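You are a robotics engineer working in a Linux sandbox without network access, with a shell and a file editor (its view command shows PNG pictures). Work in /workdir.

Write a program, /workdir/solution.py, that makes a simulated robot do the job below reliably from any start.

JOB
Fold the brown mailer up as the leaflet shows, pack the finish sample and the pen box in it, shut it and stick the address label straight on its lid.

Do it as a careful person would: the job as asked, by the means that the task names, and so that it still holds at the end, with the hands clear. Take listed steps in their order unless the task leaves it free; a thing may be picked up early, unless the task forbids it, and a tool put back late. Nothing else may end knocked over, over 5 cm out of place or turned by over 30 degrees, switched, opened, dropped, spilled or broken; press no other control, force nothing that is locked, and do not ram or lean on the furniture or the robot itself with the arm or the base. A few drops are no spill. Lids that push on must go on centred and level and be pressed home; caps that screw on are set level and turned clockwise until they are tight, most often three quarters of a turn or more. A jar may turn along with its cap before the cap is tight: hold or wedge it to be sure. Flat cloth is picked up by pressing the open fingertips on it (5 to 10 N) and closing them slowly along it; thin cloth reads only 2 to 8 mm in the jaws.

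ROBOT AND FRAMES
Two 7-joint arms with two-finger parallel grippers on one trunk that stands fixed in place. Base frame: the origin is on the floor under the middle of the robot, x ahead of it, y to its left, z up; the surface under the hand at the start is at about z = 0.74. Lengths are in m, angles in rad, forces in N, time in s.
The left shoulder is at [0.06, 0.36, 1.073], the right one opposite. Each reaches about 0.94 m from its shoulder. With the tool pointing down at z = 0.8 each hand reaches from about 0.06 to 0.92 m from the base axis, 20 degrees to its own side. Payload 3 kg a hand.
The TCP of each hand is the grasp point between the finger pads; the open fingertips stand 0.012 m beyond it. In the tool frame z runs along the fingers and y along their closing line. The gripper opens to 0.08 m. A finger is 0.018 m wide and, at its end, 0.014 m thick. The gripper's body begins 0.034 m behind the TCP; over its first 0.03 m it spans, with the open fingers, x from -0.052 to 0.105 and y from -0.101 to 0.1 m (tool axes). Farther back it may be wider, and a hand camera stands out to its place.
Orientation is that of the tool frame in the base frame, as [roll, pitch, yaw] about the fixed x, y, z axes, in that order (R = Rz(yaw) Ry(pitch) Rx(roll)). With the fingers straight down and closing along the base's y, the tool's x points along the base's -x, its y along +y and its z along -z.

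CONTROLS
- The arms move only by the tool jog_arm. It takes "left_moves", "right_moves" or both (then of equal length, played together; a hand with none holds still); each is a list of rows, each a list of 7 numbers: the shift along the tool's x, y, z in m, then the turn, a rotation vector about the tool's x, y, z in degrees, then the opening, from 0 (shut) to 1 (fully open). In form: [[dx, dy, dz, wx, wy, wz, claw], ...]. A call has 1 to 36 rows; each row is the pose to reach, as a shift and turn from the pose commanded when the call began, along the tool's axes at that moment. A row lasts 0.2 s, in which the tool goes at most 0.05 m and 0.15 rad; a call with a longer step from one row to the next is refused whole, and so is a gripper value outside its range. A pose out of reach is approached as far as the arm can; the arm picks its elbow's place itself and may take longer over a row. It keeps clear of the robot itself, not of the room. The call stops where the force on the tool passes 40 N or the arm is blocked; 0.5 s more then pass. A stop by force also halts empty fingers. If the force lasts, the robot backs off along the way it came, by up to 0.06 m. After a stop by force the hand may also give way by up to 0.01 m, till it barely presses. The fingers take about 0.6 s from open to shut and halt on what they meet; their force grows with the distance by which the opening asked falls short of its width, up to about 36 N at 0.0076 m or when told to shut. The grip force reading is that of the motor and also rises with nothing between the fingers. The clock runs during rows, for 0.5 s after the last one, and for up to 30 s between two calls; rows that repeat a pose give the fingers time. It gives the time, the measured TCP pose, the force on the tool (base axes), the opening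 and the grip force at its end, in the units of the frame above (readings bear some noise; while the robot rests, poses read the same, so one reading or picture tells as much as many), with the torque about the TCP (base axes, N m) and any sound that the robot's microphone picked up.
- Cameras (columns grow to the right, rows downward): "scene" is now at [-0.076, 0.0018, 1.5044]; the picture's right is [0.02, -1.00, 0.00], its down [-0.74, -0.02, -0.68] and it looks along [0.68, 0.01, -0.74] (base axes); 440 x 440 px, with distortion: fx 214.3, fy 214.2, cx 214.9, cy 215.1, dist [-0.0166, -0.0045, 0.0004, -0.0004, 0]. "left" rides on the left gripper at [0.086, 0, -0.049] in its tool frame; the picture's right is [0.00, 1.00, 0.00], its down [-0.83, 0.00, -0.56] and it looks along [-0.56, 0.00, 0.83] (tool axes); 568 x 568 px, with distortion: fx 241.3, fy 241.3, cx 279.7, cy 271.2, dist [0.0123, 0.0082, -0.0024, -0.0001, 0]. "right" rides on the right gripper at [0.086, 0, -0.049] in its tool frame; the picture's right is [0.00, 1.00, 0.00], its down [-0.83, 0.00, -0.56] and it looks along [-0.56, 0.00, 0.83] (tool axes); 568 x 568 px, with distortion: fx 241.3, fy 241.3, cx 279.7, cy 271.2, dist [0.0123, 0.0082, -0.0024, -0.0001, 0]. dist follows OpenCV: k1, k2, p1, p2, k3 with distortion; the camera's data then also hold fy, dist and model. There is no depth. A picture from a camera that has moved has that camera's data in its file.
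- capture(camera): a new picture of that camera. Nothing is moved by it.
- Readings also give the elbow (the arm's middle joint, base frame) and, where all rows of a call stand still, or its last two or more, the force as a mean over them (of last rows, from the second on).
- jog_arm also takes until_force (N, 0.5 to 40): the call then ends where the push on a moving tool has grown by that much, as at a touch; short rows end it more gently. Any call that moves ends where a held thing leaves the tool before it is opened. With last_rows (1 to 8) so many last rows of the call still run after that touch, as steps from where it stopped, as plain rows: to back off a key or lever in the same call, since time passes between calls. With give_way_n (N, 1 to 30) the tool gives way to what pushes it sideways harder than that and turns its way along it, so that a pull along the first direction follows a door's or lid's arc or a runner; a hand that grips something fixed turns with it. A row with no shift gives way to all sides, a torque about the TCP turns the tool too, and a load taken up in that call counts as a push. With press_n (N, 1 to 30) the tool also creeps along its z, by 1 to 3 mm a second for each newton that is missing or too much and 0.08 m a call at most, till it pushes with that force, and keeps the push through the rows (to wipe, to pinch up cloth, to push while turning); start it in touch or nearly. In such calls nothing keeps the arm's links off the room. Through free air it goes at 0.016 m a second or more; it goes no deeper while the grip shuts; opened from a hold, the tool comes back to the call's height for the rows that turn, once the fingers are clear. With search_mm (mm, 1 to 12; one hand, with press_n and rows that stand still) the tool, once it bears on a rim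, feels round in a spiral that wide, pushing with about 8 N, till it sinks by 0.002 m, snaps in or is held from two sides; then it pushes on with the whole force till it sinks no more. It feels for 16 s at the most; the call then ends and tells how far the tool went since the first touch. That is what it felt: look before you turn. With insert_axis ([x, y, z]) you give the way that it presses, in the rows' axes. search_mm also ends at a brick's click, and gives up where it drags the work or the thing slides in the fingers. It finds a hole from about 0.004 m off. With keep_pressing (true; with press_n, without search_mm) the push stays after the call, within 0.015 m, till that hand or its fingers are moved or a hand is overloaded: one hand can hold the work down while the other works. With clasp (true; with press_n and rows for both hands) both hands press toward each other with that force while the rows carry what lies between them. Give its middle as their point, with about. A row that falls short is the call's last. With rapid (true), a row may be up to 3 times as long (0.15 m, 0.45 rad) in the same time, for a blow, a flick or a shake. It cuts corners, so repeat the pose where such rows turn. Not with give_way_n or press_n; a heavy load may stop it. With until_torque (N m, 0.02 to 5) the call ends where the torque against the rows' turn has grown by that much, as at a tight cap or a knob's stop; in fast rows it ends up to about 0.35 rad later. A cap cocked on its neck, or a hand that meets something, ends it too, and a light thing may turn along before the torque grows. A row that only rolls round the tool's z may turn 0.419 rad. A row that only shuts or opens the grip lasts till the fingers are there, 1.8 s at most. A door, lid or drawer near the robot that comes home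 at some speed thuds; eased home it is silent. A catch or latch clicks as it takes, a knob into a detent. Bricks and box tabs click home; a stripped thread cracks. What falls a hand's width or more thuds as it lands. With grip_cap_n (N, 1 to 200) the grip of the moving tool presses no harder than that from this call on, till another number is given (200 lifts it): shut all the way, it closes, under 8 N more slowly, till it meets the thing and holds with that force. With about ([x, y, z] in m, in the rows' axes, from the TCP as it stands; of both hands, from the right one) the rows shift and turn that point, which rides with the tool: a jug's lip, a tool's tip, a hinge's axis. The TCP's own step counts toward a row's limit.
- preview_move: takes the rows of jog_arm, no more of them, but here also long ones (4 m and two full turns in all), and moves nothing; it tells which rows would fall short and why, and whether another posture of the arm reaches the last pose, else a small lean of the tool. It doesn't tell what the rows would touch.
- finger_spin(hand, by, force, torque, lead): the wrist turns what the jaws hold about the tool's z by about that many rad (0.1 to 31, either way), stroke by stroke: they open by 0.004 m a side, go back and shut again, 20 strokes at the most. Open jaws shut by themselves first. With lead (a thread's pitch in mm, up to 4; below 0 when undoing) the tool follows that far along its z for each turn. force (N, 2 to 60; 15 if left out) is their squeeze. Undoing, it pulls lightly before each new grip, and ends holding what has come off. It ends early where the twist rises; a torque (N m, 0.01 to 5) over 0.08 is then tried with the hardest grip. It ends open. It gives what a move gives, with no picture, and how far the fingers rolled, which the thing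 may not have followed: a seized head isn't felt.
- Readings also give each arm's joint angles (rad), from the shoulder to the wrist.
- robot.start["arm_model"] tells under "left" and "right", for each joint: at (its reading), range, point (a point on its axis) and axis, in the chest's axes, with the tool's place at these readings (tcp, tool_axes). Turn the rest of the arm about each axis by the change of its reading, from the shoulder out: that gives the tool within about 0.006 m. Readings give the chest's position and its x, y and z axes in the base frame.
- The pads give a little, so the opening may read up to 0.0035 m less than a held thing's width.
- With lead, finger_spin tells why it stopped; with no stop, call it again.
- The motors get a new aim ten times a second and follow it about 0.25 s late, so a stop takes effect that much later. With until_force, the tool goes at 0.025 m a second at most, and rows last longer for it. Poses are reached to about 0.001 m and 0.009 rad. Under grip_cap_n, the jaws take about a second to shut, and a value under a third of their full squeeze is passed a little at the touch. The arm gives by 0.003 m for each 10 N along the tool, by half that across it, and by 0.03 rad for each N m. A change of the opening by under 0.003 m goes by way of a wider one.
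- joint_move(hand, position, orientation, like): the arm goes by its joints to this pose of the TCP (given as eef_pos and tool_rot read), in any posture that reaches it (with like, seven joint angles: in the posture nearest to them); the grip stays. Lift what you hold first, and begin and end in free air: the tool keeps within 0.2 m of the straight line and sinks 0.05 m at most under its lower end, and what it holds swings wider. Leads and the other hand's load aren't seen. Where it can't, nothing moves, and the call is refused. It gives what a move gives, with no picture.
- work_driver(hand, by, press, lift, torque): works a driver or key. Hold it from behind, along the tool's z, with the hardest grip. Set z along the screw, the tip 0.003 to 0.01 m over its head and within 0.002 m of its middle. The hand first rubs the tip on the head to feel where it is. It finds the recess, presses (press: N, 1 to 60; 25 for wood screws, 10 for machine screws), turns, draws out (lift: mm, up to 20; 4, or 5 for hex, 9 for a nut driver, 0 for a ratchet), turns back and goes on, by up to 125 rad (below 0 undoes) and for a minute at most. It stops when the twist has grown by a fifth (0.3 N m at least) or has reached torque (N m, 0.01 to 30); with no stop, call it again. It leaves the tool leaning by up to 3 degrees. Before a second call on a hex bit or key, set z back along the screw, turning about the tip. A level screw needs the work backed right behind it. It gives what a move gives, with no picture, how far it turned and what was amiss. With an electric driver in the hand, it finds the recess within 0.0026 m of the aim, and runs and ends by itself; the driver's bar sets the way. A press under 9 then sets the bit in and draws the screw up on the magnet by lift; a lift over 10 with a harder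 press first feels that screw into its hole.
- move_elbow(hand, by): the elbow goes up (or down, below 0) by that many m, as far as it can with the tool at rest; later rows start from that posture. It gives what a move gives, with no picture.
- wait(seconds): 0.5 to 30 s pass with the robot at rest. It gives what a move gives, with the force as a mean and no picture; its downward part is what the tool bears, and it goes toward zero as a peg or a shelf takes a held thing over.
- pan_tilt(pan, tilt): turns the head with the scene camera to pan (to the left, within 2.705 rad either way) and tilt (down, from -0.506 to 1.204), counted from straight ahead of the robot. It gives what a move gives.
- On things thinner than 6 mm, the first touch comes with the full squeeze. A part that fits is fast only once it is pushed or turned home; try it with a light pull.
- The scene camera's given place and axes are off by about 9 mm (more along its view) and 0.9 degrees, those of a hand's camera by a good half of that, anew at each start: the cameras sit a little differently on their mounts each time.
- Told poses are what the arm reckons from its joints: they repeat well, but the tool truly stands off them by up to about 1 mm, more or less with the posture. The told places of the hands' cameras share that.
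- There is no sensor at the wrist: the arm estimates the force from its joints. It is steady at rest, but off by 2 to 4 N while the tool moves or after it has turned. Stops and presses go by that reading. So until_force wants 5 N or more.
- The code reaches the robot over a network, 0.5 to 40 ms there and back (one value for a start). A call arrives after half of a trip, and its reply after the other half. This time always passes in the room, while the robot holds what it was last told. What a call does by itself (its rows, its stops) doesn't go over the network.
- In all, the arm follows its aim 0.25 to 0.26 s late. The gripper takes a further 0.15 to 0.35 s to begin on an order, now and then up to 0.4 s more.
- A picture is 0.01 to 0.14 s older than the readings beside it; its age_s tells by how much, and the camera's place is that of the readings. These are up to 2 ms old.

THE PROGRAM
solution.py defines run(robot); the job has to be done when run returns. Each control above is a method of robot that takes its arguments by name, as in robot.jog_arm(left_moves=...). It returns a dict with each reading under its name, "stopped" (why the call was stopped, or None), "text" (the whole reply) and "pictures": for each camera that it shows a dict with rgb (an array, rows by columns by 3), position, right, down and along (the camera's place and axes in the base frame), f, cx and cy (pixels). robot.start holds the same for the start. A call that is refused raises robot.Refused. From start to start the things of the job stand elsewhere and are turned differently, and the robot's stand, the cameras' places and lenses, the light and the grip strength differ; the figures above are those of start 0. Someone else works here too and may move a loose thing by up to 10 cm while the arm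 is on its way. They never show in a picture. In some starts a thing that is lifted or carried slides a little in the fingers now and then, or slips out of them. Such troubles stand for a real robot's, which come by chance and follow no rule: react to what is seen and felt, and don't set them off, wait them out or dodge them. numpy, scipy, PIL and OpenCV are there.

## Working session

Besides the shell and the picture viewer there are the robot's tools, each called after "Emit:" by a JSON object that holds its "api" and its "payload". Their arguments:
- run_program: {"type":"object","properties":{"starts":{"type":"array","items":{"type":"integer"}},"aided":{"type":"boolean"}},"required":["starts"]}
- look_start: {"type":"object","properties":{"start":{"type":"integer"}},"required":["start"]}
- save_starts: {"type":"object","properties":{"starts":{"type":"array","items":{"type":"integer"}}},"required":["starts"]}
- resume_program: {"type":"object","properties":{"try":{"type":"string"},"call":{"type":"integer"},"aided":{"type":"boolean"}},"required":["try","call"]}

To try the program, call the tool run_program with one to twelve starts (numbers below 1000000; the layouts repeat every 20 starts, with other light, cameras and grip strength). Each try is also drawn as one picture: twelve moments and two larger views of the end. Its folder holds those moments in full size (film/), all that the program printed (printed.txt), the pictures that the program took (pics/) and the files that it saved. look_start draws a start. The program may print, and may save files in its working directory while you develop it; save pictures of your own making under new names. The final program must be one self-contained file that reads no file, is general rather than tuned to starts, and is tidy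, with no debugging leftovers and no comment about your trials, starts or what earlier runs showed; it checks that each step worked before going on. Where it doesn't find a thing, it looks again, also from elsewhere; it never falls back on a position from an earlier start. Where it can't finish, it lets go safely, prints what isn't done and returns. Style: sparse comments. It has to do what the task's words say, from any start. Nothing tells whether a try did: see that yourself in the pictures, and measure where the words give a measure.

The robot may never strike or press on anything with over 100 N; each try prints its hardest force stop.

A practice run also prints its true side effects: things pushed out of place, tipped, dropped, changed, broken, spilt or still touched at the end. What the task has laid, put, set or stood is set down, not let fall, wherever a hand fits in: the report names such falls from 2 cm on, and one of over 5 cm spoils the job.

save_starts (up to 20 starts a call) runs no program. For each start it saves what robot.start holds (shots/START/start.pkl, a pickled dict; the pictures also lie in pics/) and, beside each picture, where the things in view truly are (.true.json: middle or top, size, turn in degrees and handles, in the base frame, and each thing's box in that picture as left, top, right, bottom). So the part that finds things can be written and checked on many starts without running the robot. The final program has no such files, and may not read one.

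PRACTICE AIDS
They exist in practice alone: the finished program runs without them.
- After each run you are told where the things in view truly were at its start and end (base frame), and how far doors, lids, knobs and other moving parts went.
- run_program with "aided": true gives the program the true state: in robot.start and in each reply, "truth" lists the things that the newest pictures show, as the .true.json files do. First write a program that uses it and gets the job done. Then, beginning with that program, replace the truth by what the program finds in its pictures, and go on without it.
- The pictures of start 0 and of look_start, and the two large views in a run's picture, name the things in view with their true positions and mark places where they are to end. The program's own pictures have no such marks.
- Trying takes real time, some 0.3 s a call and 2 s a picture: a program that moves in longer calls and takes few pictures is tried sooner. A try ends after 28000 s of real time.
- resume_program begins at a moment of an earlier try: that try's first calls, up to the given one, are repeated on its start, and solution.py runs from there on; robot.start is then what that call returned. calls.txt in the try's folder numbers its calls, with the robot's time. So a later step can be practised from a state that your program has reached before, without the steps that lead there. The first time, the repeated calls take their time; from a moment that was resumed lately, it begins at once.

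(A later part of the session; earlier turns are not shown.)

```bash
cd /workdir; cat dev/base.py
```

```text
import re

import cv2
import numpy as np
from scipy.optimize import least_squares
from scipy.spatial.transform import Rotation as Rot

HANDS = ('left', 'right')
HAND = {-1: 'left', 1: 'right'}
SIDE = {-1: ' left', 1: ' right'}
TABLE = 740.0


class Failed(Exception):
    pass


def need(condition, trouble):
    if not condition:
        raise Failed(trouble)


# Lengths are in mm and angles in degrees; heights count from the table top.

def rot(axis, deg):
    return Rot.from_euler(axis, deg, degrees=True)


def cs(deg):
    return np.array([np.cos(np.radians(deg)), np.sin(np.radians(deg))])


def wrap(deg, period=360):
    return (deg + period / 2) % period - period / 2


def steps(a, b, step):
    return np.linspace(a, b, max(1, int(np.ceil(abs(b - a) / step))) + 1)[1:]


def plumb(camera):
    """Tool pointing down, its camera toward the given bearing."""
    return rot('z', camera) * rot('x', 180)


class Pose:
    def __init__(self, p, R, g=0.0):
        self.p, self.R, self.g = np.array(p, float), R, g

    def shifted(self, d):
        return Pose(self.p + d, self.R, self.g)

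    def up(self, h):
        return self.shifted([0, 0, h])

    def back(self, d):
        return self.shifted(self.R.apply([0, 0, -d]))

    def gap(self, g):
        return Pose(self.p, self.R, g)

    def toward(self, other, t):
        turn = Rot.from_rotvec((other.R * self.R.inv()).as_rotvec() * t)
        return Pose(self.p + t * (other.p - self.p), turn * self.R, self.g + t * (other.g - self.g))


class Frame:
    """A place and heading on the table."""

    def __init__(self, x, y, yaw):
        self.o, self.yaw, self.R = np.array([x, y, 0.0]), yaw, rot('z', yaw)

    def point(self, p):
        return self.o + np.asarray(p, float) @ self.R.as_matrix().T

    def local(self, p):
        return (np.asarray(p, float) - self.o) @ self.R.as_matrix()

    def pose(self, p, R, g=0.0, at=(0, 0, 12)):
        """The pose that puts the tool's point `at` on p."""
        R = self.R * R
        return Pose(self.point(p) - R.apply(np.array(at, float)), R, g)

    def moved(self, x, y, yaw=0.0):
        return Frame(*self.point([x, y, 0])[:2], self.yaw + yaw)

    def toward(self, other, t):
        return Frame(*(self.o + t * (other.o - self.o))[:2], self.yaw + t * wrap(other.yaw - self.yaw))


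BASE = Frame(0, 0, 0)


class Arms:
    def __init__(self, robot):
        self.robot, self.r, self.clicks = robot, robot.start, 0
        self.cmd = {h: self.measured(h) for h in HANDS}

    def measured(self, h):
        return Pose(np.array(self.r[h + '_eef_pos']) * 1000 - [0, 0, TABLE],
                    Rot.from_euler('xyz', self.r[h + '_tool_rot']), self.r[h + '_finger_gap'] * 1000)

    def layers(self, h):
        """How many thicknesses of card lie between the fingers."""
        return np.digitize(self.measured(h).g, (1, 3.25, 6.5, 13))

    def wait(self, seconds):
        self.r = self.robot.wait(seconds=seconds)
        self.clicks += 'click' in str(self.r.get('heard'))

    def posture(self, h, swivel):
        """The arm's joint angles for its present pose with the upper arm's joint at `swivel` (rad; 0 is elbow up)."""
        model = {k: np.array(v, float) for k, v in self.robot.start['arm_model'][h].items()}

        def tool(q):
            p, R = model['tcp'], Rot.identity()
            for turn, point in zip(Rot.from_rotvec((model['axis'] * (q - model['at'])[:, None])[::-1]), model['point'][::-1]):
                p, R = point + turn.apply(p - point), turn * R
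            return p, R

        def misfit(q):
            p, R = tool(q)
            return np.r_[100 * (p - place), 30 * (R * axes.inv()).as_rotvec(), q[2] - swivel]

        now = np.array(self.r[h + '_joint angles'])
        place, axes = tool(now)
        return least_squares(misfit, now, max_nfev=25).x

    def swivel(self, h, angle):
        """Swings the elbow round in small steps, so that the hand stays where it is."""
        now = self.r[h + '_joint angles'][2]
        for step in steps(now, angle, 0.55) if abs(now - angle) > 0.2 else ():
            self.rejoint(h, self.posture(h, step).tolist())

    def rejoint(self, h, angles):
        """Takes the hand's present pose with other joint angles, if there is a way to them."""
        P = self.cmd[h]
        try:
            self.r = self.robot.joint_move(hand=h, position=((P.p + [0, 0, TABLE]) / 1000).tolist(),
                                           orientation=P.R.as_euler('xyz').tolist(), like=angles)
        except self.robot.Refused:
            print('REFUSED', h, self.r[h + '_joint angles'], np.round(angles, 1))  #dbg
            return
        if self.r['stopped']:
            self.cmd[h] = self.measured(h).gap(P.g)
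            raise Failed('a move was cut short: ' + self.r['stopped'])

    def move(self, paths, v=240, w=42, jump=False, retries=2, **options):
        """Runs the hands through their poses together; returns why they did not get there, or None."""
        paths = {h: [p] if isinstance(p, Pose) else list(p) for h, p in paths.items()}
        last, rows = {h: self.cmd[h] for h in paths}, []
        for i in range(max(map(len, paths.values()))):
            goal = {h: p[min(i, len(p) - 1)] for h, p in paths.items()}
            seconds = max(max(np.linalg.norm(goal[h].p - last[h].p) / v,
                              np.degrees((goal[h].R * last[h].R.inv()).magnitude()) / w) for h in paths)
            if jump:
                last = {h: last[h].gap(goal[h].g) for h in paths}
            rows += [{h: last[h].toward(goal[h], t) for h in paths} for t in steps(0, 1, 0.2001 / max(seconds, 0.1))]
            last = goal
        for first in range(0, len(rows), 36):
            chunk, moves = rows[first:first + 36], {}
            for h in paths:
                start, inv = self.cmd[h].p, self.cmd[h].R.inv()
                moves[h + '_moves'] = [np.r_[inv.apply(row[h].p - start) / 1000, (inv * row[h].R).as_rotvec(degrees=True),
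                                             np.clip(row[h].g / 80, 0, 1)].tolist() for row in chunk]
            self.r = self.robot.jog_arm(**moves, **options)
            self.clicks += 'click' in str(self.r.get('heard'))
            self.cmd.update(chunk[-1])
            short = [h for h in paths if any(key.startswith(h + ' hand out of reach') for key in self.r)]
            if self.r['stopped'] or short:
                print('STOP', self.r['time'], str(self.r['stopped'])[:90], [v for k, v in self.r.items() if 'out of reach' in k], [self.r[h + '_joint angles'] for h in HANDS if short])  #dbg
                for h in HANDS if self.r['stopped'] else short:
                    self.cmd[h] = self.measured(h).gap(self.cmd[h].g)
                shifted = re.search(r'row (\d+).*left the tool', self.r['stopped'] or '')
                if shifted and retries:
                    rest = rows[first + min(int(shifted[1]), len(chunk)) - 1:]
                    self.cmd.update({h: self.cmd[h].gap(rest[0][h].g) for h in paths})
                    return self.move({h: [row[h] for row in rest] for h in paths}, v + 5, w + 0.5, jump, retries - 1, **options)
                return self.r['stopped'] or 'out of reach'
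        return None

    def go(self, paths, v=240, w=42, **options):
        why = self.move(paths, v, w, **options)
        need(not why, 'a move was cut short: %s' % why)

    def grip(self, h, g, **options):
        self.go({h: self.cmd[h].gap(g)}, **options)
        return self.measured(h).g

    def pinch(self, h):
        """Shuts the fingers and tells whether they hold one panel."""
        self.grip(h, 0)
        return self.layers(h) == 1

    def look(self, camera):
        reply = self.robot.capture(camera=camera)
        self.r = {**self.r, **reply}  #dbg
        return reply['pictures'][camera]
```

```bash
cd /workdir; cat dev/sides.py dev/main.py dev/aid.py dev/aid2.py
```

```text
EARS = {-1: 'front ear', 1: 'back ear'}


def from_side(side, pitch):
    """Fingers pointing in from that side and closing along the mailer's y, camera up."""
    return rot('y', side * (90 - pitch)) * plumb(90 + 90 * side)


def ear_pose(F, side, end, u, v, g=72, roll=0):
    """The inner finger's pad, u outside the ear's crease and v inside the front (end -1) or back wall."""
    R = rot('x', -end * roll) * from_side(side, 37)
    return on_pad(F, [side * (80 + u), end * (51.5 - v), 23], R, g, [0, -end, 0])


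def fold_ear(A, side, end):
    """Pushes an ear round its corner and pinches it against its wall, so that it stays turned in."""
    def at(*k):
        return ear_pose(A.F, side, end, *k)

    h = HAND[side]
    e = ('R' if side > 0 else 'L') + ('FE' if end < 0 else 'BE')  #dbg
    for _ in range(3):
        A.go({h: [at(70, -38), at(43, -38)]})
        show(A, 'behind', A.F)  #dbg
        A.go({h: [at(43, -16), at(39, -2), at(28, 9), at(12, 14), at(-13, 16)]}, v=45)
        show(A, 'in', A.F, **{e: 125})  #dbg
        A.go({h: at(-13, 1, 0, 3)}, v=30)
        A.wait(0.5)
        show(A, 'pinch', A.F, **{e: 175})  #dbg
        if A.layers(h) == 2:
            A.folds[EARS[end] + SIDE[side]] = 93
            return
        leave_ear(A, side, end)
    raise Failed('the%s %s could not be folded' % (SIDE[side], EARS[end]))


def leave_ear(A, side, end):
    A.grip(HAND[side], 40)
    A.go({HAND[side]: [ear_pose(A.F, side, end, u, 14) for u in (14, 70)] + [ear_pose(A.F, side, -1, 70, 50)]}, v=90)
    show(A, 'free', A.F, **{('R' if side > 0 else 'L') + ('FE' if end < 0 else 'BE'): 96})  #dbg


def face_ears(A, side):
    hover(A, {HAND[side]: ear_pose(A.F, side, -1, 75, 50)}, 110)
    A.swivel(HAND[side], 0)


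def wall_pose(F, side, x, z, lean=0, g=0):
    """Fingers astride a side wall; x and z give the tip of the inner finger's pad."""
    return on_pad(F, [side * x, -22, z], rot('y', side * lean) * plumb(-90), g, [-side, 0, 0])


def holding(F, side, roll=2):
    return front_grip(F, side, 48, 36, roll, r=45)


def turned(P, F, turn):
    return Pose(P.p, Rot.from_rotvec(F.R.apply(turn), degrees=True) * P.R)


def raise_wall(A, F, side):
    """Lifts the mailer with the other hand, so that a finger gets under the side wall, and bends that up."""
    def under(x, z, lean=50, g=78):
        return on_pad(F, [side * x, -22, z], rot('y', side * lean) * plumb(-90), g, [side, 0, 0])

    h, other, held = HAND[side], HAND[-side], A.cmd[HAND[-side]]
    n = 'R' if side > 0 else 'L'  #dbg
    hover(A, {h: under(222, 25)}, 110)
    A.go({h: under(222, 25)})
    show(A, 'beside', F)  #dbg
    lifted = turned(held, F, [0, -5 * side, 0]).up(32)
    A.go({other: lifted}, v=50)
    A.go({h: under(184, 25)}, v=80)
    show(A, 'under', F)  #dbg
    A.go({other: [lifted.toward(held, 0.5), held], h: [under(*[83, 0] + 102 * cs(a)) for a in (25, 40)]}, v=60)
    show(A, 'down', F, **{n + 'OW': 40})  #dbg
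    A.go({h: [under(*[83, 0] + 104 * cs(a)) for a in steps(40, 92, 10)]}, v=80)
    show(A, 'up', F, **{n + 'OW': 90})  #dbg
    A.go({h: [under(*[83, 61] + 46 * cs(a), 40, 50) for a in steps(90, 190, 15)]}, v=60)
    show(A, 'over', F, BW=80)  #dbg
    A.go({h: [under(55, 100, 45, 50), under(110, 125, 50, 50), wall_pose(F, side, 170, 125, 50)]})
    A.go({h: wall_pose(F, side, 170, 84, 50)})
    show(A, 'off', F, **{n + 'OW': 45})  #dbg
    return A.bent({'outer' + SIDE[side]: 46, 'ridge' + SIDE[side]: 34, 'inner' + SIDE[side]: 24})


def roll_wall(A, F, side):
    """Rolls a side wall over the ears, while the other hand holds the mailer."""
    h, A.clicks = HAND[side], 0
    way = ((112, 86, 50, 50), (82, 88, 45, 52), (56, 76, 40, 52), (49, 60, 22, 46), (52, 42, 8, 37), (60, 26, 0, 28))
    A.go({h: [wall_pose(F, side, *k) for k in way]}, v=45)
    show(A, 'rolled', F, BW=80, FW=90)  #dbg
    A.go({HAND[-side]: turned(A.cmd[HAND[-side]], F, [-2.5, 0, 0]).shifted(F.R.apply([0, 2, 0]))})
    A.go({h: wall_pose(F, side, 79.8, 36)}, v=7, grip_cap_n=8, jump=True)
    A.wait(1)
    show(A, 'shut', F, BW=80, FW=90)  #dbg
    A.move({h: wall_pose(F, side, 79.8, 18)}, v=8, until_force=6)
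    A.go({h: A.cmd[h].up(-1.5)})
    show(A, 'pinch', F, BW=80, FW=90)  #dbg


def seat_wall(A, side):
    """Presses the rolled wall down with the palm; where its tab clicks into the base, lets go of it and says so."""
    h = HAND[side]
    for z in (22, 16, 12, 8, 4):  #dbg
        A.move({h: wall_pose(A.F, side, 79.8, z)}, v=6)  #dbg
        show(A, '%d z%.1f' % (z, A.measured(h).p[2] - 12), A.F, 'right')  #dbg
    A.wait(4)  #dbg
    show(A, 'held z%.1f' % (A.measured(h).p[2] - 12), A.F, 'right')  #dbg
    show(A, 'z%.1f' % (A.measured(h).p[2] - 12), A.F, BW=80, FW=90)  #dbg
    if not A.clicks:
        return False
    A.go({h: A.measured(h).gap(0)})
    A.grip(h, 36, grip_cap_n=200)
    A.go({h: A.cmd[h].up(60)}, v=120)
    A.folds.update({name + SIDE[side]: 90 for name in ('outer', 'ridge', 'inner', 'front ear', 'back ear')}, back=87, front=86)
    n = 'R' if side > 0 else 'L'  #dbg
    show(A, 'seated', A.F, **{n + 'OW': 90, n + 'WT': 90, n + 'IW': 90})  #dbg
    return True


def leave_front(A, side):
    h = HAND[side]
    A.grip(h, 36)
    A.go({h: [A.cmd[h].back(45), A.cmd[h].back(60).shifted(A.F.R.apply([side * 70, -20, 0]))]})


def take_front(A, side):
    h = HAND[side]
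    for _ in range(3):
        hover(A, {h: holding(A.F, side).gap(44).back(80)}, 115)
        A.swivel(h, -0.2 * side)
        P = holding(A.locate(), side, 89 - A.folds['front']).gap(44)
        A.go({h: P.back(45)})
        if not A.move({h: P}, v=100) and A.pinch(h):
            A.go({h: holding(A.F, side)})
            A.folds['front'] = 87
            show(A, 'taken', A.F, FW=88)  #dbg
            return
        leave_front(A, side)
    raise Failed('the front wall could not be gripped')


def carry(A, G, side):
    """Brings the mailer to G by its front wall, and keeps hold of it."""
    h = HAND[side]
    for _ in range(3):
        if A.layers(h) != 1:
            take_front(A, side)
        F, P, A.F = A.F, A.cmd[h], G
        Q = Pose(G.point(F.local(P.p)), G.R * F.R.inv() * P.R)
        A.move({h: [P.up(2), Q.up(2), Q]}, v=120)
        show(A, 'carried', G)  #dbg
        if A.layers(h) == 1:
            return
        leave_front(A, side)
    raise Failed('the mailer keeps slipping from the fingers')


def close_side(A, G, side):
    """Bends a side wall up and rolls it in, with the mailer at G."""
    for _ in range(3):
        carry(A, G, -side)
        if raise_wall(A, A.locate(), side) and A.layers(HAND[-side]) == 1:
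            roll_wall(A, A.F, side)
            need(A.layers(HAND[side]) == 3, 'the%s wall did not roll in' % SIDE[side])
            return
    raise Failed('the%s wall could not be raised' % SIDE[side])


def prepare(A):
    find(A, 'address label')
    pile_up(A)


def lookout(F, side, g=0):
    return F.pose([side * 200, -40, 120], plumb(-90 + side * 45), g)


def bench(A, room):
    """A place for the mailer, at least that far to the left of the label feeder."""
    return Frame(min(A.edge + 207, 480), np.clip(feeder(A)[1] + room, 105, 250), -90)


def fold_front(A):
    for _ in range(3):
        if catch_front(A, A.F):
            return raise_front(A, A.F)
        align(A)
    raise Failed('the front wall could not be gripped')


def fold_back(A):
    F, G = Frame(A.edge + 7, A.F.o[1], -90), Frame(max(440, A.edge + 100), 125, -62)
    raise_back(A, F, G, catch_flap(A, F))
    A.F, A.folds = G, {'front': 70, 'back': 78, 'lid': 5, 'flap': 5}


def to_bench(A):
    G = bench(A, 385)
    A.go({'left': lookout(G, -1).up(80), 'right': A.cmd['right'].up(100)})
    A.go({'left': lookout(G, -1), 'right': Pose(A.cmd['right'].p, plumb(-90), 44)})
    A.swivel('right', -0.2)
    A.swivel('left', 0)
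    carry(A, G, 1)


def left_ears(A):
    A.locate()
    face_ears(A, -1)
    for end in (-1, 1):
        fold_ear(A, -1, end)
        leave_ear(A, -1, end)


def left_wall(A):
    """The wall latches only while front and back stand upright; pinching a right ear to either of them sees to that."""
    close_side(A, bench(A, 385), -1)
    leave_front(A, 1)
    face_ears(A, 1)
    for end in (1, -1, 1, -1):
        fold_ear(A, 1, end)
        if seat_wall(A, -1):
            break
        leave_ear(A, 1, end)
    else:
        raise Failed('the left wall did not click home')
    take_front(A, -1)
    leave_ear(A, 1, end)


def right_wall(A):
    G = bench(A, 455)
    if 'front ear right' not in A.folds:
        fold_ear(A, 1, -1)
        leave_ear(A, 1, -1)
    close_side(A, G, 1)
    need(seat_wall(A, 1) or seat_wall(A, 1), 'the right wall did not click home')


def settle(A):
    G = bench(A, 345)
    hover(A, {'right': lookout(G, 1)}, 130)
    carry(A, G, -1)
    leave_front(A, -1)
    A.go({'left': lookout(G, -1)})
    A.locate()


def wings(A):
    A.go({'left': lookout(A.F, -1)})
    crease_wings(A, A.locate())
    A.folds.update({'wing left': 40, 'wing right': 40})


def wings2(A):
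    fold_wings(A, A.locate())
    A.folds.update({'wing left': 172, 'wing right': 95})


def flap(A):
    bend_flap(A, A.locate())
    A.folds.update({'wing left': 100, 'lid': 32, 'flap': 108})


def shut(A):
    tuck(A, A.locate())
    A.folds.update({'wing left': 90, 'wing right': 90, 'back': 91, 'lid': 91, 'flap': 89, 'front': 84})


def label(A):
    A.go({'left': A.cmd['left'].up(60)})
    fetch_label(A, find(A, 'address label')[0])


def stick(A):
    hover(A, {'left': lookout(A.F, -1)}, 120)
    stick_label(A, A.locate(('left', 'scene')))


JOB = (('finding the things', (survey, prepare)),
       ('folding the mailer', (align, fold_front, fold_back, to_bench, left_ears, left_wall, right_wall, settle)),
       ('packing it', (pack,)),
       ('shutting it', (wings, wings2, flap, shut)),
       ('labelling it', (label, stick, press_label)))
VERB=0; JOINTS=0; FINE=[]
KNOWN={}
def things(A):
    KNOWN.update({t['name']:t for t in A.r.get('truth',[])}); return KNOWN
def tframe(A,name='brown mailer'):
    m=things(A)[name]; yaw=m['yaw']; T={t['name']:t for t in A.r['truth']}
    if name=='brown mailer' and all(abs(t.get('now',0))<1 for n,t in T.items() if 'front' not in n) and 'brown mailer tuck flap' in T:
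        d=np.array(T['brown mailer tuck flap']['pivot'])-m['centre']; yaw=np.degrees(np.arctan2(d[1],d[0]))-90
    return Frame(m['centre'][0]*1000,m['centre'][1]*1000,yaw)
def short(n): return ''.join(w[0] for w in n.split()[2:]).upper()
def show(A,tag,F=None,cam=None,only=None,**ang):
    if cam:
        for c in cam.split(): A.look(c)
    T={t['name']:t for t in A.r.get('truth',[])}
    s=f"{tag} t={A.r['time']:.0f}"
    if 'brown mailer' in T:
        m=T['brown mailer']; F_=F or BASE
        s+=" M(%.0f %.0f %.0f) %.0f/%s"%(*F_.local(np.array(m['centre'])*1000-[0,0,TABLE]),wrap(m['yaw']-F_.yaw),m['tilt'])
    now={short(n):round(t['now']) for n,t in sorted(T.items()) if 'now' in t}
    s+=' '+' '.join(f"{n}={a}" for n,a in now.items() if (abs(a-LAST.get(n,0))>1 or n in ang) and n not in FINE)
    s+=''.join(' %s?'%n for n in ang if n not in now)
    if FINE: s+=' ['+' '.join('%.1f'%t['now'] for k in FINE for n,t in T.items() if short(n)==k)+']'
    LAST.update({n:a for n,a in now.items() if abs(a-LAST.get(n,0))>1 or n in ang})
    for h in HANDS:
        f=(F or BASE).R.inv().apply(A.force(h))
        s+=' %s(%.0f %.0f %.0f|%.1f)'%(h[0],*f,A.r[h+'_finger_gap']*1000)
        if F is not None and VERB:
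            m=A.measured(h); e=(*F.R.inv().apply(m.p-A.cmd[h].p),np.degrees((m.R*A.cmd[h].R.inv()).magnitude()))
            if np.abs(e).max()>1.5: s+='e(%.0f %.0f %.0f/%.0f)'%e
    for h in HANDS:
        q=A.r[h+'_joint angles']
        if abs(q[5])<0.15: s+=' SING'+h[0]+str([round(x,1) for x in q]).replace(' ','')
    if JOINTS: s+=' q'+' '.join(str([round(q,1) for q in A.r[h+'_joint angles']]).replace(' ','') for h in HANDS)
    extra=[l for l in A.r['text'].split('\n') if 'sound' in l.lower() or 'click' in l.lower() or 'heard' in l.lower()]
    print(s.replace('-0 ','0 ').replace('-0)','0)').replace('-0|','0|'),*extra)
LAST={}
def run(robot):
    try: trial(robot)
    except Failed as e:
        print('FAILED',str(e)[:60])
        for c in('scene','left','right'): robot.capture(camera=c)
import json
LOG={}; RESUME={}
class Arms(Arms):
    def __init__(s,robot):
        super().__init__(robot); k='%.1f'%robot.start['time']
        if RESUME and robot.start['time']>0:
            k=min(RESUME,key=lambda t:abs(float(t)-robot.start['time'])); s.cmd={h:Pose(v[:3],Rot.from_rotvec(v[3:6]),v[6]) for h,v in RESUME[k].items()}; LOG[k]=RESUME[k]
    def force(s,h): return np.array(s.r[h+'_ft_force'])
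    def note(s): LOG['%.2f'%s.r['time']]={h:np.r_[P.p,P.R.as_rotvec(),P.g].round(5).tolist() for h,P in s.cmd.items()}
    def move(s,*a,**k):
        w=super().move(*a,**k); s.note(); return w
    def wait(s,t): super().wait(t); s.note()
    def swivel(s,*a,**k): super().swivel(*a,**k); s.note()
def run(robot):
    try: trial(robot)
    except Failed as e:
        print('FAILED',str(e)[:70])
        for c in('scene','left','right'): robot.capture(camera=c)
    finally: json.dump(LOG,open('cmd.json','w'))
def lab(A,tag,F,cam='right'):
    if 'truth' not in A.r: return show(A,tag,None if F.o[1]<-150 else F)
    for c in cam.split(): A.look(c)
    for t in A.r['truth']:
        if t['name']=='address label': print(tag,'t=%.1f'%A.r['time'],'label (%.1f %.1f %.1f)'%tuple(F.local(np.array(t['centre'])*1000-[0,0,TABLE])),'yaw %.0f'%wrap(t['yaw']-F.yaw),{k:v for k,v in t.items() if k not in('name','centre','yaw','box')},*[' %s(%.0f %.0f %.0f|%.1f)'%(h[0],*F.R.inv().apply(A.force(h)),A.r[h+'_finger_gap']*1000) for h in HANDS])


import pickle,base64,zlib
def tnow(A):
    return {t['name'][13:]:t['now'] for t in A.r.get('truth',[]) if 'now' in t}
TN={'front':'front wall','back':'back wall','lid':'lid','flap':'tuck flap',**{a+' '+s:s+' '+b for s in HANDS for a,b in(('front ear','front ear'),('back ear','back ear'),('wing','lid wing'),('outer','outer wall'),('ridge','wall top'),('inner','inner wall'))}}
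DUMP=1; ND=[0]
def dump(A,kind,views,**k):
    if DUMP: ND[0]+=1; pickle.dump(dict(kind=kind,t=A.r['time'],views=[(v.picture,v.mount,v.grey_,v.hands) for v in views],truth=dict(FRESH),**k),open('d%02d.pkl'%ND[0],'wb'))
FRESH={}
def ft(F): return (*F.o[:2],F.yaw)
def verify(A,name,I,view,txt):
    t=FRESH.get(name); dump(A,name,[view],I=I and ft(I))
    if I: print(name[:3],txt,'(%.0f %.0f %.0f)'%ft(I) if I else None,'err %.1f %.1f %.1f'%(*(I.o[:2]-np.array(t['centre'][:2])*1000),wrap(I.yaw-t['yaw'],180)) if t and I else '')
WAS={}
def watch(A):
    for t in A.r.get('truth',[]):
        n=t['name']
        if n not in('finish sample','pen box','brown mailer','label feeder'): continue
        p=np.array(t['centre'])*1000-[0,0,TABLE]; P=A.measured('left'); q=P.R.inv().apply(p-P.p)
        held=n[0] in 'fp' and np.linalg.norm(q)<60 and A.cmd['left'].g==0 and P.g>(40 if n[0]=='f' else 20)
        v=np.r_[q,wrap(t['yaw']-P.R.as_euler('xyz',degrees=True)[2]+45,180)-45,t['tilt']] if held else np.r_[p,t['yaw'],t['tilt']]
        o=WAS.get(n)
        if o is None or o[0]!=held or np.abs(wrap(o[1]-v)).max()>(25 if n[0]=='b' else 2.5):
            WAS[n]=held,v
            if o is not None and (n[0]!='b' or A.F and np.linalg.norm(A.F.o-p)>25 and min(A.cmd[h].p[2] for h in HANDS)>100): print('  ',n[:3],'held' if held else 'at','t=%.0f'%A.r['time'],*['%.0f'%x for x in v])
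    if A.r.get('heard'): print('   heard',A.r['heard'])
class View(View):
    def __init__(s,p,m,g,h=()): s.grey_=g; super().__init__(p,m,g,h)
class Cell(Cell):
    def move(s,*a,**k):
        FRESH.clear(); w=super().move(*a,**k); watch(s); return w
    def see(s,c):
        v=super().see(c); FRESH.update({t['name']:t for t in s.r.get('truth',[])}); return v
    def match(s,views,F,folds,*a,**k):
        r=super().match(views,F,folds,*a,**k); dump(s,'mailer',views,F=ft(F),folds=dict(folds)); G=r[1]
        o='loc#%d t=%.0f %.2f d(%.1f %.1f %.1f)'%(ND[0],s.r['time'],r[0],*F.local(G.o)[:2],G.yaw-F.yaw); t=FRESH.get('brown mailer')
        if t: o+=' err(%.1f %.1f %.1f)'%(*-G.local(np.array(t['centre'])*1000)[:2],wrap(G.yaw-t['yaw']))
        for n,a in r[2].items():
            t=FRESH.get('brown mailer '+TN[n],{}).get('now')
            if abs(a-folds[n])>7 or t is not None and abs(t-a)>7: o+=' %s=%.0f'%(short('b m '+TN[n]),a)+('/%.0f'%t if t is not None else '')
        print(o); return r
STATE=None; STAGES=(0,99)
def enc(v): return ('F',*ft(v)) if isinstance(v,Frame) else ('P',v.p,v.R.as_rotvec(),v.g) if isinstance(v,Pose) else {k:enc(x) for k,x in v.items()} if isinstance(v,dict) else v
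def dec(v): return {k:dec(x) for k,x in v.items()} if isinstance(v,dict) else v if not isinstance(v,tuple) else Frame(*v[1:]) if v[0]=='F' else Pose(v[1],Rot.from_rotvec(v[2]),v[3])
def trial(robot):
    global VERB; VERB=1; A=Cell(robot)
    if STATE: A.__dict__.update(dec(pickle.loads(zlib.decompress(base64.b64decode(STATE)))))
    for i,step in enumerate([s for _,ss in JOB for s in ss]+[None]):
        if i<STAGES[0]: continue
        open('state%d.txt'%i,'w').write(base64.b64encode(zlib.compress(pickle.dumps(enc({k:v for k,v in A.__dict__.items() if k not in('robot','r','views')})))).decode())
        print('== s%d'%i,*[str([round(q,1) for q in A.r[h+'_joint angles']]).replace(' ','') for h in HANDS],'t=%.1f'%A.r['time'])
        if i>STAGES[1] or not step: break
        step(A)
def run(robot):
    try: trial(robot)
    except Failed as e:
        print('FAILED',str(e)[:90])
        for c in('scene','left','right'): robot.capture(camera=c)
import builtins,sys
def print(*a,**k):
    if 'robot_link' not in sys.argv[0] and 'solution' not in sys.argv[0]: return builtins.print(*a,**k)
    with open('log.txt','a') as f: builtins.print(*a,**k,file=f)
    if str(a[0])[:4] in('FAIL','Not ','Done'): builtins.print(*a,**k)
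```

```bash
cd /workdir; cat dev/vision.py dev/cell.py
```

```text
def rect(x0, x1, y0, y1):
    return [(x0, y0), (x1, y0), (x1, y1), (x0, y1)]


def whole(half):
    return half + [(-x, y) for x, y in half[::-1]]


def prism(outline, low, high):
    return np.array([[(x, y, z) for x, y in outline] for z in (low, high)], float)


# The blank, x to the right and y toward the lid: each panel's parent, a point of its crease, and its outline.
EAR = [(80, 54), (123, 54), (127, 57), (127, 93), (102, 107.5), (80, 109)]
WING = [(72, 114), (79, 114.5), (92.5, 121.3), (105, 132.4), (115, 145.4), (122, 158), (122, 186.6), (72, 204.5)]
PANELS = {
    'base': (None, None, rect(-83.2, 83.2, -51.5, 51.5)),
    'front': ('base', (0, -51.5), whole([(80, -51.5), (80, -110), (11, -110), (9, -104), (4, -100)])),
    'back': ('base', (0, 51.5), rect(-80, 80, 51.5, 110.7)),
    'lid': ('back', (0, 110.7), rect(-72, 72, 110.7, 210.2)),
    'flap': ('lid', (0, 210.2), whole([(67.5, 210.2), (67.5, 244), (62, 257), (49, 263.4)])),
    **{name + SIDE[side]: (parent.format(SIDE[side]), (side * crease, 0), [(side * x, y) for x, y in outline])
       for side in SIDE for name, parent, crease, outline in (
           ('front ear', 'front', 80, [(x, -y) for x, y in EAR]),
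           ('back ear', 'back', 80, EAR),
           ('wing', 'lid', 72, WING),
           ('outer', 'base', 83.2, rect(83.2, 142.3, -53, 53)),
           ('ridge', 'outer{}', 142.3, rect(142.3, 149.1, -49, 49)),
           ('inner', 'ridge{}', 149.1, [(149.1, -49), (206, -46), (206, 46), (149.1, 49)]))}}


def mailer(folds):
    """The panels as prisms, their creases bent by the given angles."""
    places, prisms = {None: (np.eye(3), np.zeros(3))}, []
    for name, (parent, crease, outline) in PANELS.items():
        R, t = places[parent]
        if folds.get(name):
            pivot, axis = np.array([*crease, 1.5]), np.sign([crease[1], -crease[0], 0])
            bend = Rot.from_rotvec(axis * folds[name], degrees=True).as_matrix()
            R, t = R @ bend, t + R @ (pivot - bend @ pivot)
        places[name] = R, t
        prisms.append(prism(outline, 0, 3) @ R.T + t)
    return prisms


class View:
    """A picture with its camera.

    `mount` corrects the camera: shift, turn, focal length (%) and how far colours bleed (pixels); `grey` its colour cast.
    """

    def __init__(self, picture, mount, grey, hands=()):
        self.picture, self.mount, self.hands = picture, mount, hands
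        self.eye = np.array(picture['position']) * 1000 - [0, 0, TABLE]
        self.axes = Rot.from_matrix([picture[k] for k in ('right', 'down', 'along')]).as_matrix()
        self.K = np.array([[picture['f'], 0, picture['cx']], [0, picture.get('fy', picture['f']), picture['cy']], [0, 0, 1]])
        rgb = cv2.undistort(np.asarray(picture['rgb'], np.float32), self.K, np.array(picture.get('dist', np.zeros(5)), float))
        self.valid = cv2.erode(np.uint8(rgb.max(2) > 0), np.ones((5, 5), np.uint8), borderValue=0)
        self.rgb = cv2.GaussianBlur(rgb, (0, 0), 0.6) / np.float32(grey)
        red, green, blue = cv2.split(self.rgb)
        self.card = np.clip(((red - blue) / (red + blue + 12) - 0.08) / 0.2, 0, 1)
        self.plain = 1 - self.card
        self.teal = np.clip(((green - red) / (green + red + 12) - 0.02) / 0.1, 0, 1)
        self.light = cv2.morphologyEx(3 * np.log(red + 12), cv2.MORPH_CLOSE, np.ones((5, 5), np.uint8))

    def project(self, points):
        """Pixels, and the mm that a pixel spans there."""
        q = ((points - self.eye) @ self.axes.T - self.mount[:3]) @ Rot.from_rotvec(self.mount[3:6], degrees=True).as_matrix().T
        depth = np.maximum(q[..., 2] * (1 - self.mount[6] / 100), 5)
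        return q[..., :2] / depth[..., None] * np.diag(self.K)[:2] + self.K[:2, 2], depth / self.K[0, 0]

    def paint(self, solids, zoom=1):
        mask = np.zeros(np.multiply(self.card.shape, zoom), np.uint8)
        for solid in solids:
            pixels, scale = self.project(solid.reshape(-1, 3))
            if scale.max() > 0.05:
                corners = np.round(((np.clip(pixels, -9999, 9999) + 0.5) * zoom - 0.5) * 8).astype(np.int32)
                cv2.fillConvexPoly(mask, cv2.convexHull(corners), 1, shift=3)
        return mask

    def clear(self):
        return cv2.erode(self.valid * (1 - self.paint(self.hands)), np.ones((7, 7), np.uint8))

    def at(self, image, points):
        """The image's values at these points; nan where they are out of view or behind a hand."""
        pixels = self.project(points)[0]
        values = probe(image, pixels)
        values[probe(self.clear(), pixels) == 0] = np.nan
        return values

    def edges(self, image, prisms, reach):
        """Pairs points of the prisms' silhouette with where `image` falls off, within `reach` mm of them.

        Returns the points (as weights of the corners), their outward normals and the pixels found (nan for none).
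        """
        corners, weights, tangents = np.concatenate([p.reshape(-1, 3) for p in prisms]), [], []
        unit, first = np.eye(len(corners)), 0
        for n in (p.shape[1] for p in prisms):
            for i in range(n):
                for a, b in np.add([(i, (i + 1) % n), (n + i, n + (i + 1) % n), (i, n + i)], first):
                    length = np.linalg.norm(corners[b] - corners[a])
                    for s in np.arange(3, length - 2.9, 4):
                        tangents.append((unit[b] - unit[a]) / length)
                        weights.append(unit[a] + s * tangents[-1])
            first += 2 * n
        weights, tangents = np.array(weights + weights), np.concatenate([tangents, np.negative(tangents)])
        pixels, scale = self.project(weights @ corners)
        normals = (self.project((weights + tangents) @ corners)[0] - pixels)[:, ::-1] * [1, -1]
        stretch = np.linalg.norm(normals, axis=1) + 1e-9
        normals /= stretch[:, None]
        solid = probe(self.paint(prisms, 3), (pixels[:, None] + normals[:, None] * np.c_[[-2, 0.6, 2, 4]] + 0.5) * 3 - 0.5)
        keep = (solid == [1, 0, 0, 0]).all(1) & (scale > 0.15) & (stretch * scale > 0.35)
        keep &= probe(self.clear(), pixels[:, None])[:, 0] > 0
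        weights, pixels, normals, scale = weights[keep], pixels[keep], normals[keep], scale[keep]
        if not keep.any():
            return weights, normals, pixels
        span, offsets = np.clip(reach / scale, 2.5, 40)[:, None], np.arange(-44, 44.1, 0.5)
        profile = probe(image, pixels[:, None] + normals[:, None] * offsets[:, None], cv2.BORDER_REPLICATE)
        fall = np.pad(profile[:, :-8] - profile[:, 8:], ((0, 0), (4, 4)))
        best = (fall * np.clip(1 - (offsets / span / 1.3) ** 2, 0, 1)).argmax(1)
        slope = np.clip(-np.gradient(profile, axis=1), 1e-6, None) ** 2 * (np.abs(offsets - offsets[best, None]) < 3.1)
        shift = (slope * offsets).sum(1) / slope.sum(1)
        shift[(fall[np.arange(len(best)), best] < 0.35) | (np.abs(shift) > span[:, 0])] = np.nan
        return weights, normals, pixels + normals * shift[:, None]


def probe(image, pixels, border=cv2.BORDER_CONSTANT):
    return cv2.remap(image, np.clip(pixels, -9999, 9999).astype(np.float32), None, cv2.INTER_LINEAR, borderMode=border)


def fit(scene, colour, guess, spread, reaches=(16, 10, 6, 4, 3)):
    """Adjusts x till the prisms in scene(x), a list of (view, prisms), lie on the edges of that colour.

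    Returns x and the share of the visible silhouette that was found.
    """
    def misses(x):
        out = []
        for (view, prisms), (weights, normals, found) in zip(scene(x), pairs):
            if len(weights):
                pixels, scale = view.project(weights @ np.concatenate([p.reshape(-1, 3) for p in prisms]))
                out.append((((pixels - found) * normals).sum(1) + view.mount[7]) * scale / np.hypot(0.7, 0.4 * scale))
        return np.concatenate(out + [[np.nan]])

    guess, spread = np.array(guess, float), np.array(spread, float)
    x = guess.copy()
    for reach in reaches:
        pairs = [view.edges(getattr(view, colour), prisms, reach) for view, prisms in scene(x)]
        miss = misses(x)
        seen = np.isfinite(miss)
        J = np.array([(misses(x + 0.05 * e) - miss)[seen] / 0.05 for e in np.eye(len(x))]).T
        step = np.zeros(len(x))
        for width in np.linspace(reach / 2, max(1.0, reach / 5), 6):
            weight = 0.1 / (1 + ((miss[seen] + J @ step) / width) ** 2)
            step = -np.linalg.solve(J.T * weight @ J + np.diag(spread ** -2.0), J.T * weight @ miss[seen] + (x - guess) / spread ** 2)
        x += step
    return x, np.mean(np.abs(misses(x)) < 2.2)


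def grid(x0, x1, y0, y1, z, step=3):
    return np.mgrid[x0:x1:step, y0:y1:step, z:z + 1][..., 0].transpose(1, 2, 0).astype(float)


def search(view, places, layers):
    """Where on a grid of places, and how turned, each layer's outlines stand out best in its image; and how much."""
    size = int(max(np.linalg.norm(o, axis=1).max() for _, outlines in layers for o in outlines) / 3) + 6
    plans = [view.at(image, places) for image, _ in layers]
    known, plans, best = np.float32(np.isfinite(plans[0])), np.nan_to_num(plans), (0.0, None)

    def mean(plan, mask):
        total, share = (cv2.filter2D(image, -1, mask / mask.sum(), borderType=cv2.BORDER_CONSTANT) for image in (plan, known))
        return total / np.where(share > 0.4, share, np.nan)

    for yaw in range(-180, 180, 6):
        match = np.inf
        for plan, (_, outlines) in zip(plans, layers):
            inside = np.zeros((2 * size + 1, 2 * size + 1), np.float32)
            for outline in outlines:
                corners = (np.array(outline) @ [cs(yaw), cs(yaw + 90)] / 3 + size)[:, ::-1]
                cv2.fillPoly(inside, [np.round(corners * 8).astype(np.int32)], 1, shift=3)
            around = cv2.dilate(inside, cv2.getStructuringElement(cv2.MORPH_ELLIPSE, (7, 7))) - inside
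            contrast = np.clip(np.nan_to_num(mean(plan, inside) - mean(plan, around)), 1e-3, None)
            match = 1 / (1 / match + 1 / (len(layers) * contrast))
        if match.max() > best[0]:
            best = match.max(), Frame(*places.reshape(-1, 3)[match.argmax(), :2], yaw)
    return best


def sweep(views, prisms, F):
    """The place around F at which the most of these panels fall on card in the views."""
    points = np.concatenate([0.85 * p[1] + 0.15 * p[1].mean(0) for p in prisms])
    shifts, best = grid(-136, 137, -136, 137, 0, 8).reshape(-1, 1, 3), (0, F)
    for yaw in range(-42, 43, 6):
        cloud = shifts + F.moved(0, 0, yaw).point(points)
        score = sum(np.nan_to_num(view.at(view.card, cloud), nan=0.8).sum(1) for view in views)
        if score.max() > best[0]:
            best = score.max(), Frame(*(F.o + shifts[score.argmax(), 0])[:2], F.yaw + yaw)
    return best[1]


BLANK = [outline for _, _, outline in PANELS.values()]
SAMPLE = rect(-45, 45, -27, 27)
PEN_BODY, PEN_BAND = rect(-38, 55, -13, 13), rect(-54, -39, -12, 12)
LABEL = rect(-31, 31, -41, 41)


def spot(view, name, places):
    return search(view, places, {
        'mailer': [(view.card, BLANK)],
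        'finish sample': [(view.teal, [SAMPLE])],
        'pen box': [(view.light, [PEN_BODY]), (view.teal, [PEN_BAND])],
        'address label': [(view.light / 4, [LABEL])]}[name])


def table_edge(views):
    """How far ahead the light table top begins."""
    places = grid(165, 460, -250, 350, 0, 1)[:, ::5]
    plans = np.hstack([view.at(view.light, places) for view in views])
    rise = np.clip(np.nan_to_num(plans[6:] - plans[:-6]), -2, 2).sum(1)
    need(rise.max() > 30, "the table's edge was not found")
    near = np.abs(np.arange(len(rise)) - rise.argmax()) < 6
    return np.average(places[3:-3, 0, 0], weights=rise ** 2 * near)


CAMERAS = (*HANDS, 'scene')
MIDDLE = 45
LOOKS = {'finish sample': ('teal', prism(SAMPLE, -17, 0)),
         'pen box': ('light', prism(PEN_BODY, -0.1, 0)),
         'address label': ('light', prism(LABEL, -0.1, 0))}
TOPS = {'finish sample': (17,), 'pen box': (17, 34), 'address label': (75,)}


class Cell(Arms):
    """The arms, their cameras and what they know of the table: F is the mailer's base, `folds` its creases."""

    def __init__(self, robot):
        super().__init__(robot)
        self.mount = {camera: np.zeros(8) for camera in CAMERAS}
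        self.grey = {camera: np.ones(3) for camera in CAMERAS}
        self.F = self.edge = self.views = None
        self.folds, self.seen, self.places = {}, {}, {}

    def limbs(self, h):
        """Fingers, palm, camera, wrist and forearm, each as the corners of a solid."""
        P = self.measured(h)
        boxes = [(-10, 10, side * P.g / 2, side * (P.g / 2 + 22), -34, 12) for side in SIDE]
        boxes += [(-52, 32, -103, 103, -70, -34), (30, 105, -45, 45, -100, -34), (-65, 65, -80, 80, -280, -70)]
        solids = [P.p + P.R.apply(prism(rect(*box[:4]), *box[4:]).reshape(-1, 3)) for box in boxes]
        elbow = np.array(self.r[h + '_elbow']) * 1000 - [0, 0, TABLE]
        return solids + [np.r_[solids[-1][:4], elbow + 90 * np.r_[np.eye(3), -np.eye(3)]]]

    def see(self, camera):
        hidden = [s for h in HANDS for s in self.limbs(h)[:6 if camera == 'scene' else 3 if camera == h else 5]]
        return View(self.look(camera), self.mount[camera], self.grey[camera], hidden)

    def balance(self, camera, views, places):
        """Takes the table's colour as that camera's grey and returns the views corrected by it."""
        colours = np.concatenate([view.at(view.rgb, places).reshape(-1, 3) for view in views])
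        colours = colours[np.isfinite(colours[:, 0])] + 1
        if len(colours) > 50:
            self.grey[camera] = self.grey[camera] * np.median(colours / colours.mean(1, keepdims=True), 0)
        return [View(view.picture, view.mount, self.grey[camera], view.hands) for view in views]

    def match(self, views, F, folds, reaches=(14, 9, 6, 4, 3)):
        """Fits the mailer and its bent creases to the views; returns how much of its outline agrees, too."""
        def scene(x):
            prisms = [F.moved(*x[:3]).point(p) for p in mailer(dict(zip(folds, x[3:])))]
            return [(view, prisms) for view in views]

        x, share = fit(scene, 'card', [0, 0, 0, *folds.values()], [15, 15, 6] + [5] * len(folds), reaches)
        return share, F.moved(*x[:3]), dict(zip(folds, x[3:]))

    def locate(self, cameras=HANDS):
        views = [self.see(camera) for camera in cameras]
        best = self.match(views, self.F, self.folds)
        if best[0] < 0.75:
            F = sweep(views + [self.see('scene')], mailer(self.folds), self.F)
            best = max(best, self.match(views, F, self.folds, (24, 14, 9, 6, 4, 3)), key=lambda found: found[0])
        need(best[0] > 0.5, 'the mailer is not where or as it should be')
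        self.views, (_, self.F, self.seen) = views, best
        return self.F

    def bent(self, folds):
        """Looks whether these creases now stand at the given angles rather than as they did."""
        before, self.folds = self.folds, {**self.folds, **folds}
        F = self.locate()
        self.folds = max(self.folds, before, key=lambda angles: self.match(self.views, F, angles, (9, 5, 3))[0])
        return self.folds is not before

    def outline(self, view, name, place, top):
        """Fits a thing whose top is at that height to a view; returns the share of its outline found, and its place."""
        colour, shape = LOOKS[name]
        x, share = fit(lambda x: [(view, [place.moved(*x).point(shape + [0, 0, top])])], colour, [0, 0, 0], [10, 10, 10], (12, 8, 5, 3))
        return share, place.moved(*x)


def find_blank(A):
    for _ in range(2):
        view, = A.balance('scene', [A.see('scene')], grid(370, 660, -500, 500, 0, 6))
        score, F = spot(view, 'mailer', grid(100, 940, -600, 600, 3))
        if score > 0.3:
            return view, F
        park(A, *HAND)
    raise Failed('the flat mailer was not found')


def survey(A):
    """Finds the flat blank and, from views of it, how the three cameras really sit; then the table's edge."""
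    flat = mailer({})
    for _ in range(3):
        overview, F = find_blank(A)
        middle, views = F.point([0, MIDDLE, 0]), {h: [] for h in HANDS}
        for ahead, aside, turn in ((0, 170, 80), (-40, 130, -45)):
            goals = {HAND[side]: Pose([max(middle[0], 480) + ahead, middle[1] - side * aside, 230], plumb(180 + side * turn), 80)
                     for side in HAND}
            hover(A, goals, 230)
            for h in HANDS:
                views[h].append(A.see(h))
        table = grid(370, 660, -500, 500, 0, 6)
        table = table[np.linalg.norm(table - middle, axis=2) > 240][None]
        views = {h: A.balance(h, views[h], table) for h in HANDS}

        def scene(x):
            for h, mount in zip(HANDS, x[3:].reshape(2, 8)):
                for view in views[h]:
                    view.mount = mount
            return [(view, [F.moved(*x[:3]).point(p) for p in flat]) for h in HANDS for view in views[h]]

        x, share = fit(scene, 'card', [0] * 3 + 2 * ([0] * 7 + [-0.5]), [25, 25, 6] + 2 * [4, 4, 8, 0.5, 0.5, 0.5, 0.3, 0.5],
                          (30, 20, 14, 9, 6, 4, 3))
        print('survey %.2f' % share, x.round(1).tolist())  #dbg
        if share > 0.8:
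            break
    else:
        raise Failed('the views of the flat mailer do not agree')
    A.F = F.moved(*x[:3])
    A.mount.update(zip(HANDS, x[3:].reshape(2, 8)))

    def from_head(mount):
        overview.mount = mount
        return [(overview, [A.F.point(p) for p in flat])]

    guess = np.r_[overview.axes @ (A.F.o - F.o), np.zeros(5)]
    A.mount['scene'] = overview.mount = fit(from_head, 'card', guess, [8, 8, 16, 0.8, 0.8, 0.8, 0.3, 0.3], (24, 16, 12, 10))[0]
    A.edge = table_edge([overview, *views['left'], *views['right']])
    print('edge %.1f' % A.edge, A.mount['scene'].round(1).tolist())  #dbg
    park(A, *HAND)
    overview = A.see('scene')
    A.places = {name: spot(overview, name, zone(A, name))[1] for name in LOOKS}
    print(*['%s(%.0f %.0f %.0f)' % (n[:3], *ft(P)) for n, P in A.places.items() if P])  #dbg


def zone(A, name):
    """Where to look for a thing."""
    return grid(300, 860, -700, 0, 75) if name == 'address label' else grid(int(A.edge), int(A.edge) + 520, -150, 660, 17)


def facing(I):
    """The same place, its x pointing where the left hand's camera can stand."""
    return I.moved(0, 0, 180) if abs(wrap(I.yaw - 185)) > 90 else I


def inspect(A, view, name, place):
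    """The thing's exact place and the height of its top, if the view shows it near the given place."""
    x, y = place.o[:2].astype(int)
    if name == 'finish sample':
        pen, top = inspect(A, view, 'pen box', place)
        if pen:
            view.hands = view.hands + [pen.point(prism(rect(-56, 56, -13, 13), top - 17, top))]
    tops = TOPS[name]
    score, near = spot(view, name, grid(x - 190, x + 190, y - 190, y + 190, sum(tops) // len(tops)))
    share, near, top = max(((*A.outline(view, name, near, top), top) for top in tops), key=lambda s: s[0]) if score > 0.25 else (0, 0, 0)
    verify(A, name, near, view, '%.2f %.2f top %d' % (score, share, top))  #dbg
    return (near, top) if share > 0.7 else (None, None)


def find(A, name):
    """Brings a hand over the thing and returns its place and height; looks around where it is not at the last known place."""
    side = 1 if name == 'address label' else -1
    h, place = HAND[side], A.places[name]
    lookouts = [(520, 300), (520, 520), (520, 80), (640, 300)]
    untwist(A, side)
    for _ in range(9):
        if place:
            x, y, _ = place.o
            P = Pose([max(x, 520), y, 170], plumb(100), 80) if side > 0 else \
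                Pose([np.clip(x, 380, A.edge + DEPTH - 60), y, 110], plumb(facing(place).yaw), 80)
            hover(A, {h: P}, P.p[2])
            near, top = inspect(A, A.see(h), name, place)
            if near and np.linalg.norm(near.o - place.o) < 35:
                A.places[name] = near
                return near, top
            place = near
        elif lookouts:
            x, y = lookouts.pop(0)
            hover(A, {h: Pose([x, -side * y, 280], plumb(180), 80)}, 280)
            score, place = max((spot(A.see(camera), name, zone(A, name)) for camera in (h, 'scene')), key=lambda s: s[0])
            place = place if score > 0.25 else None
    raise Failed('the %s was not found' % name)
```

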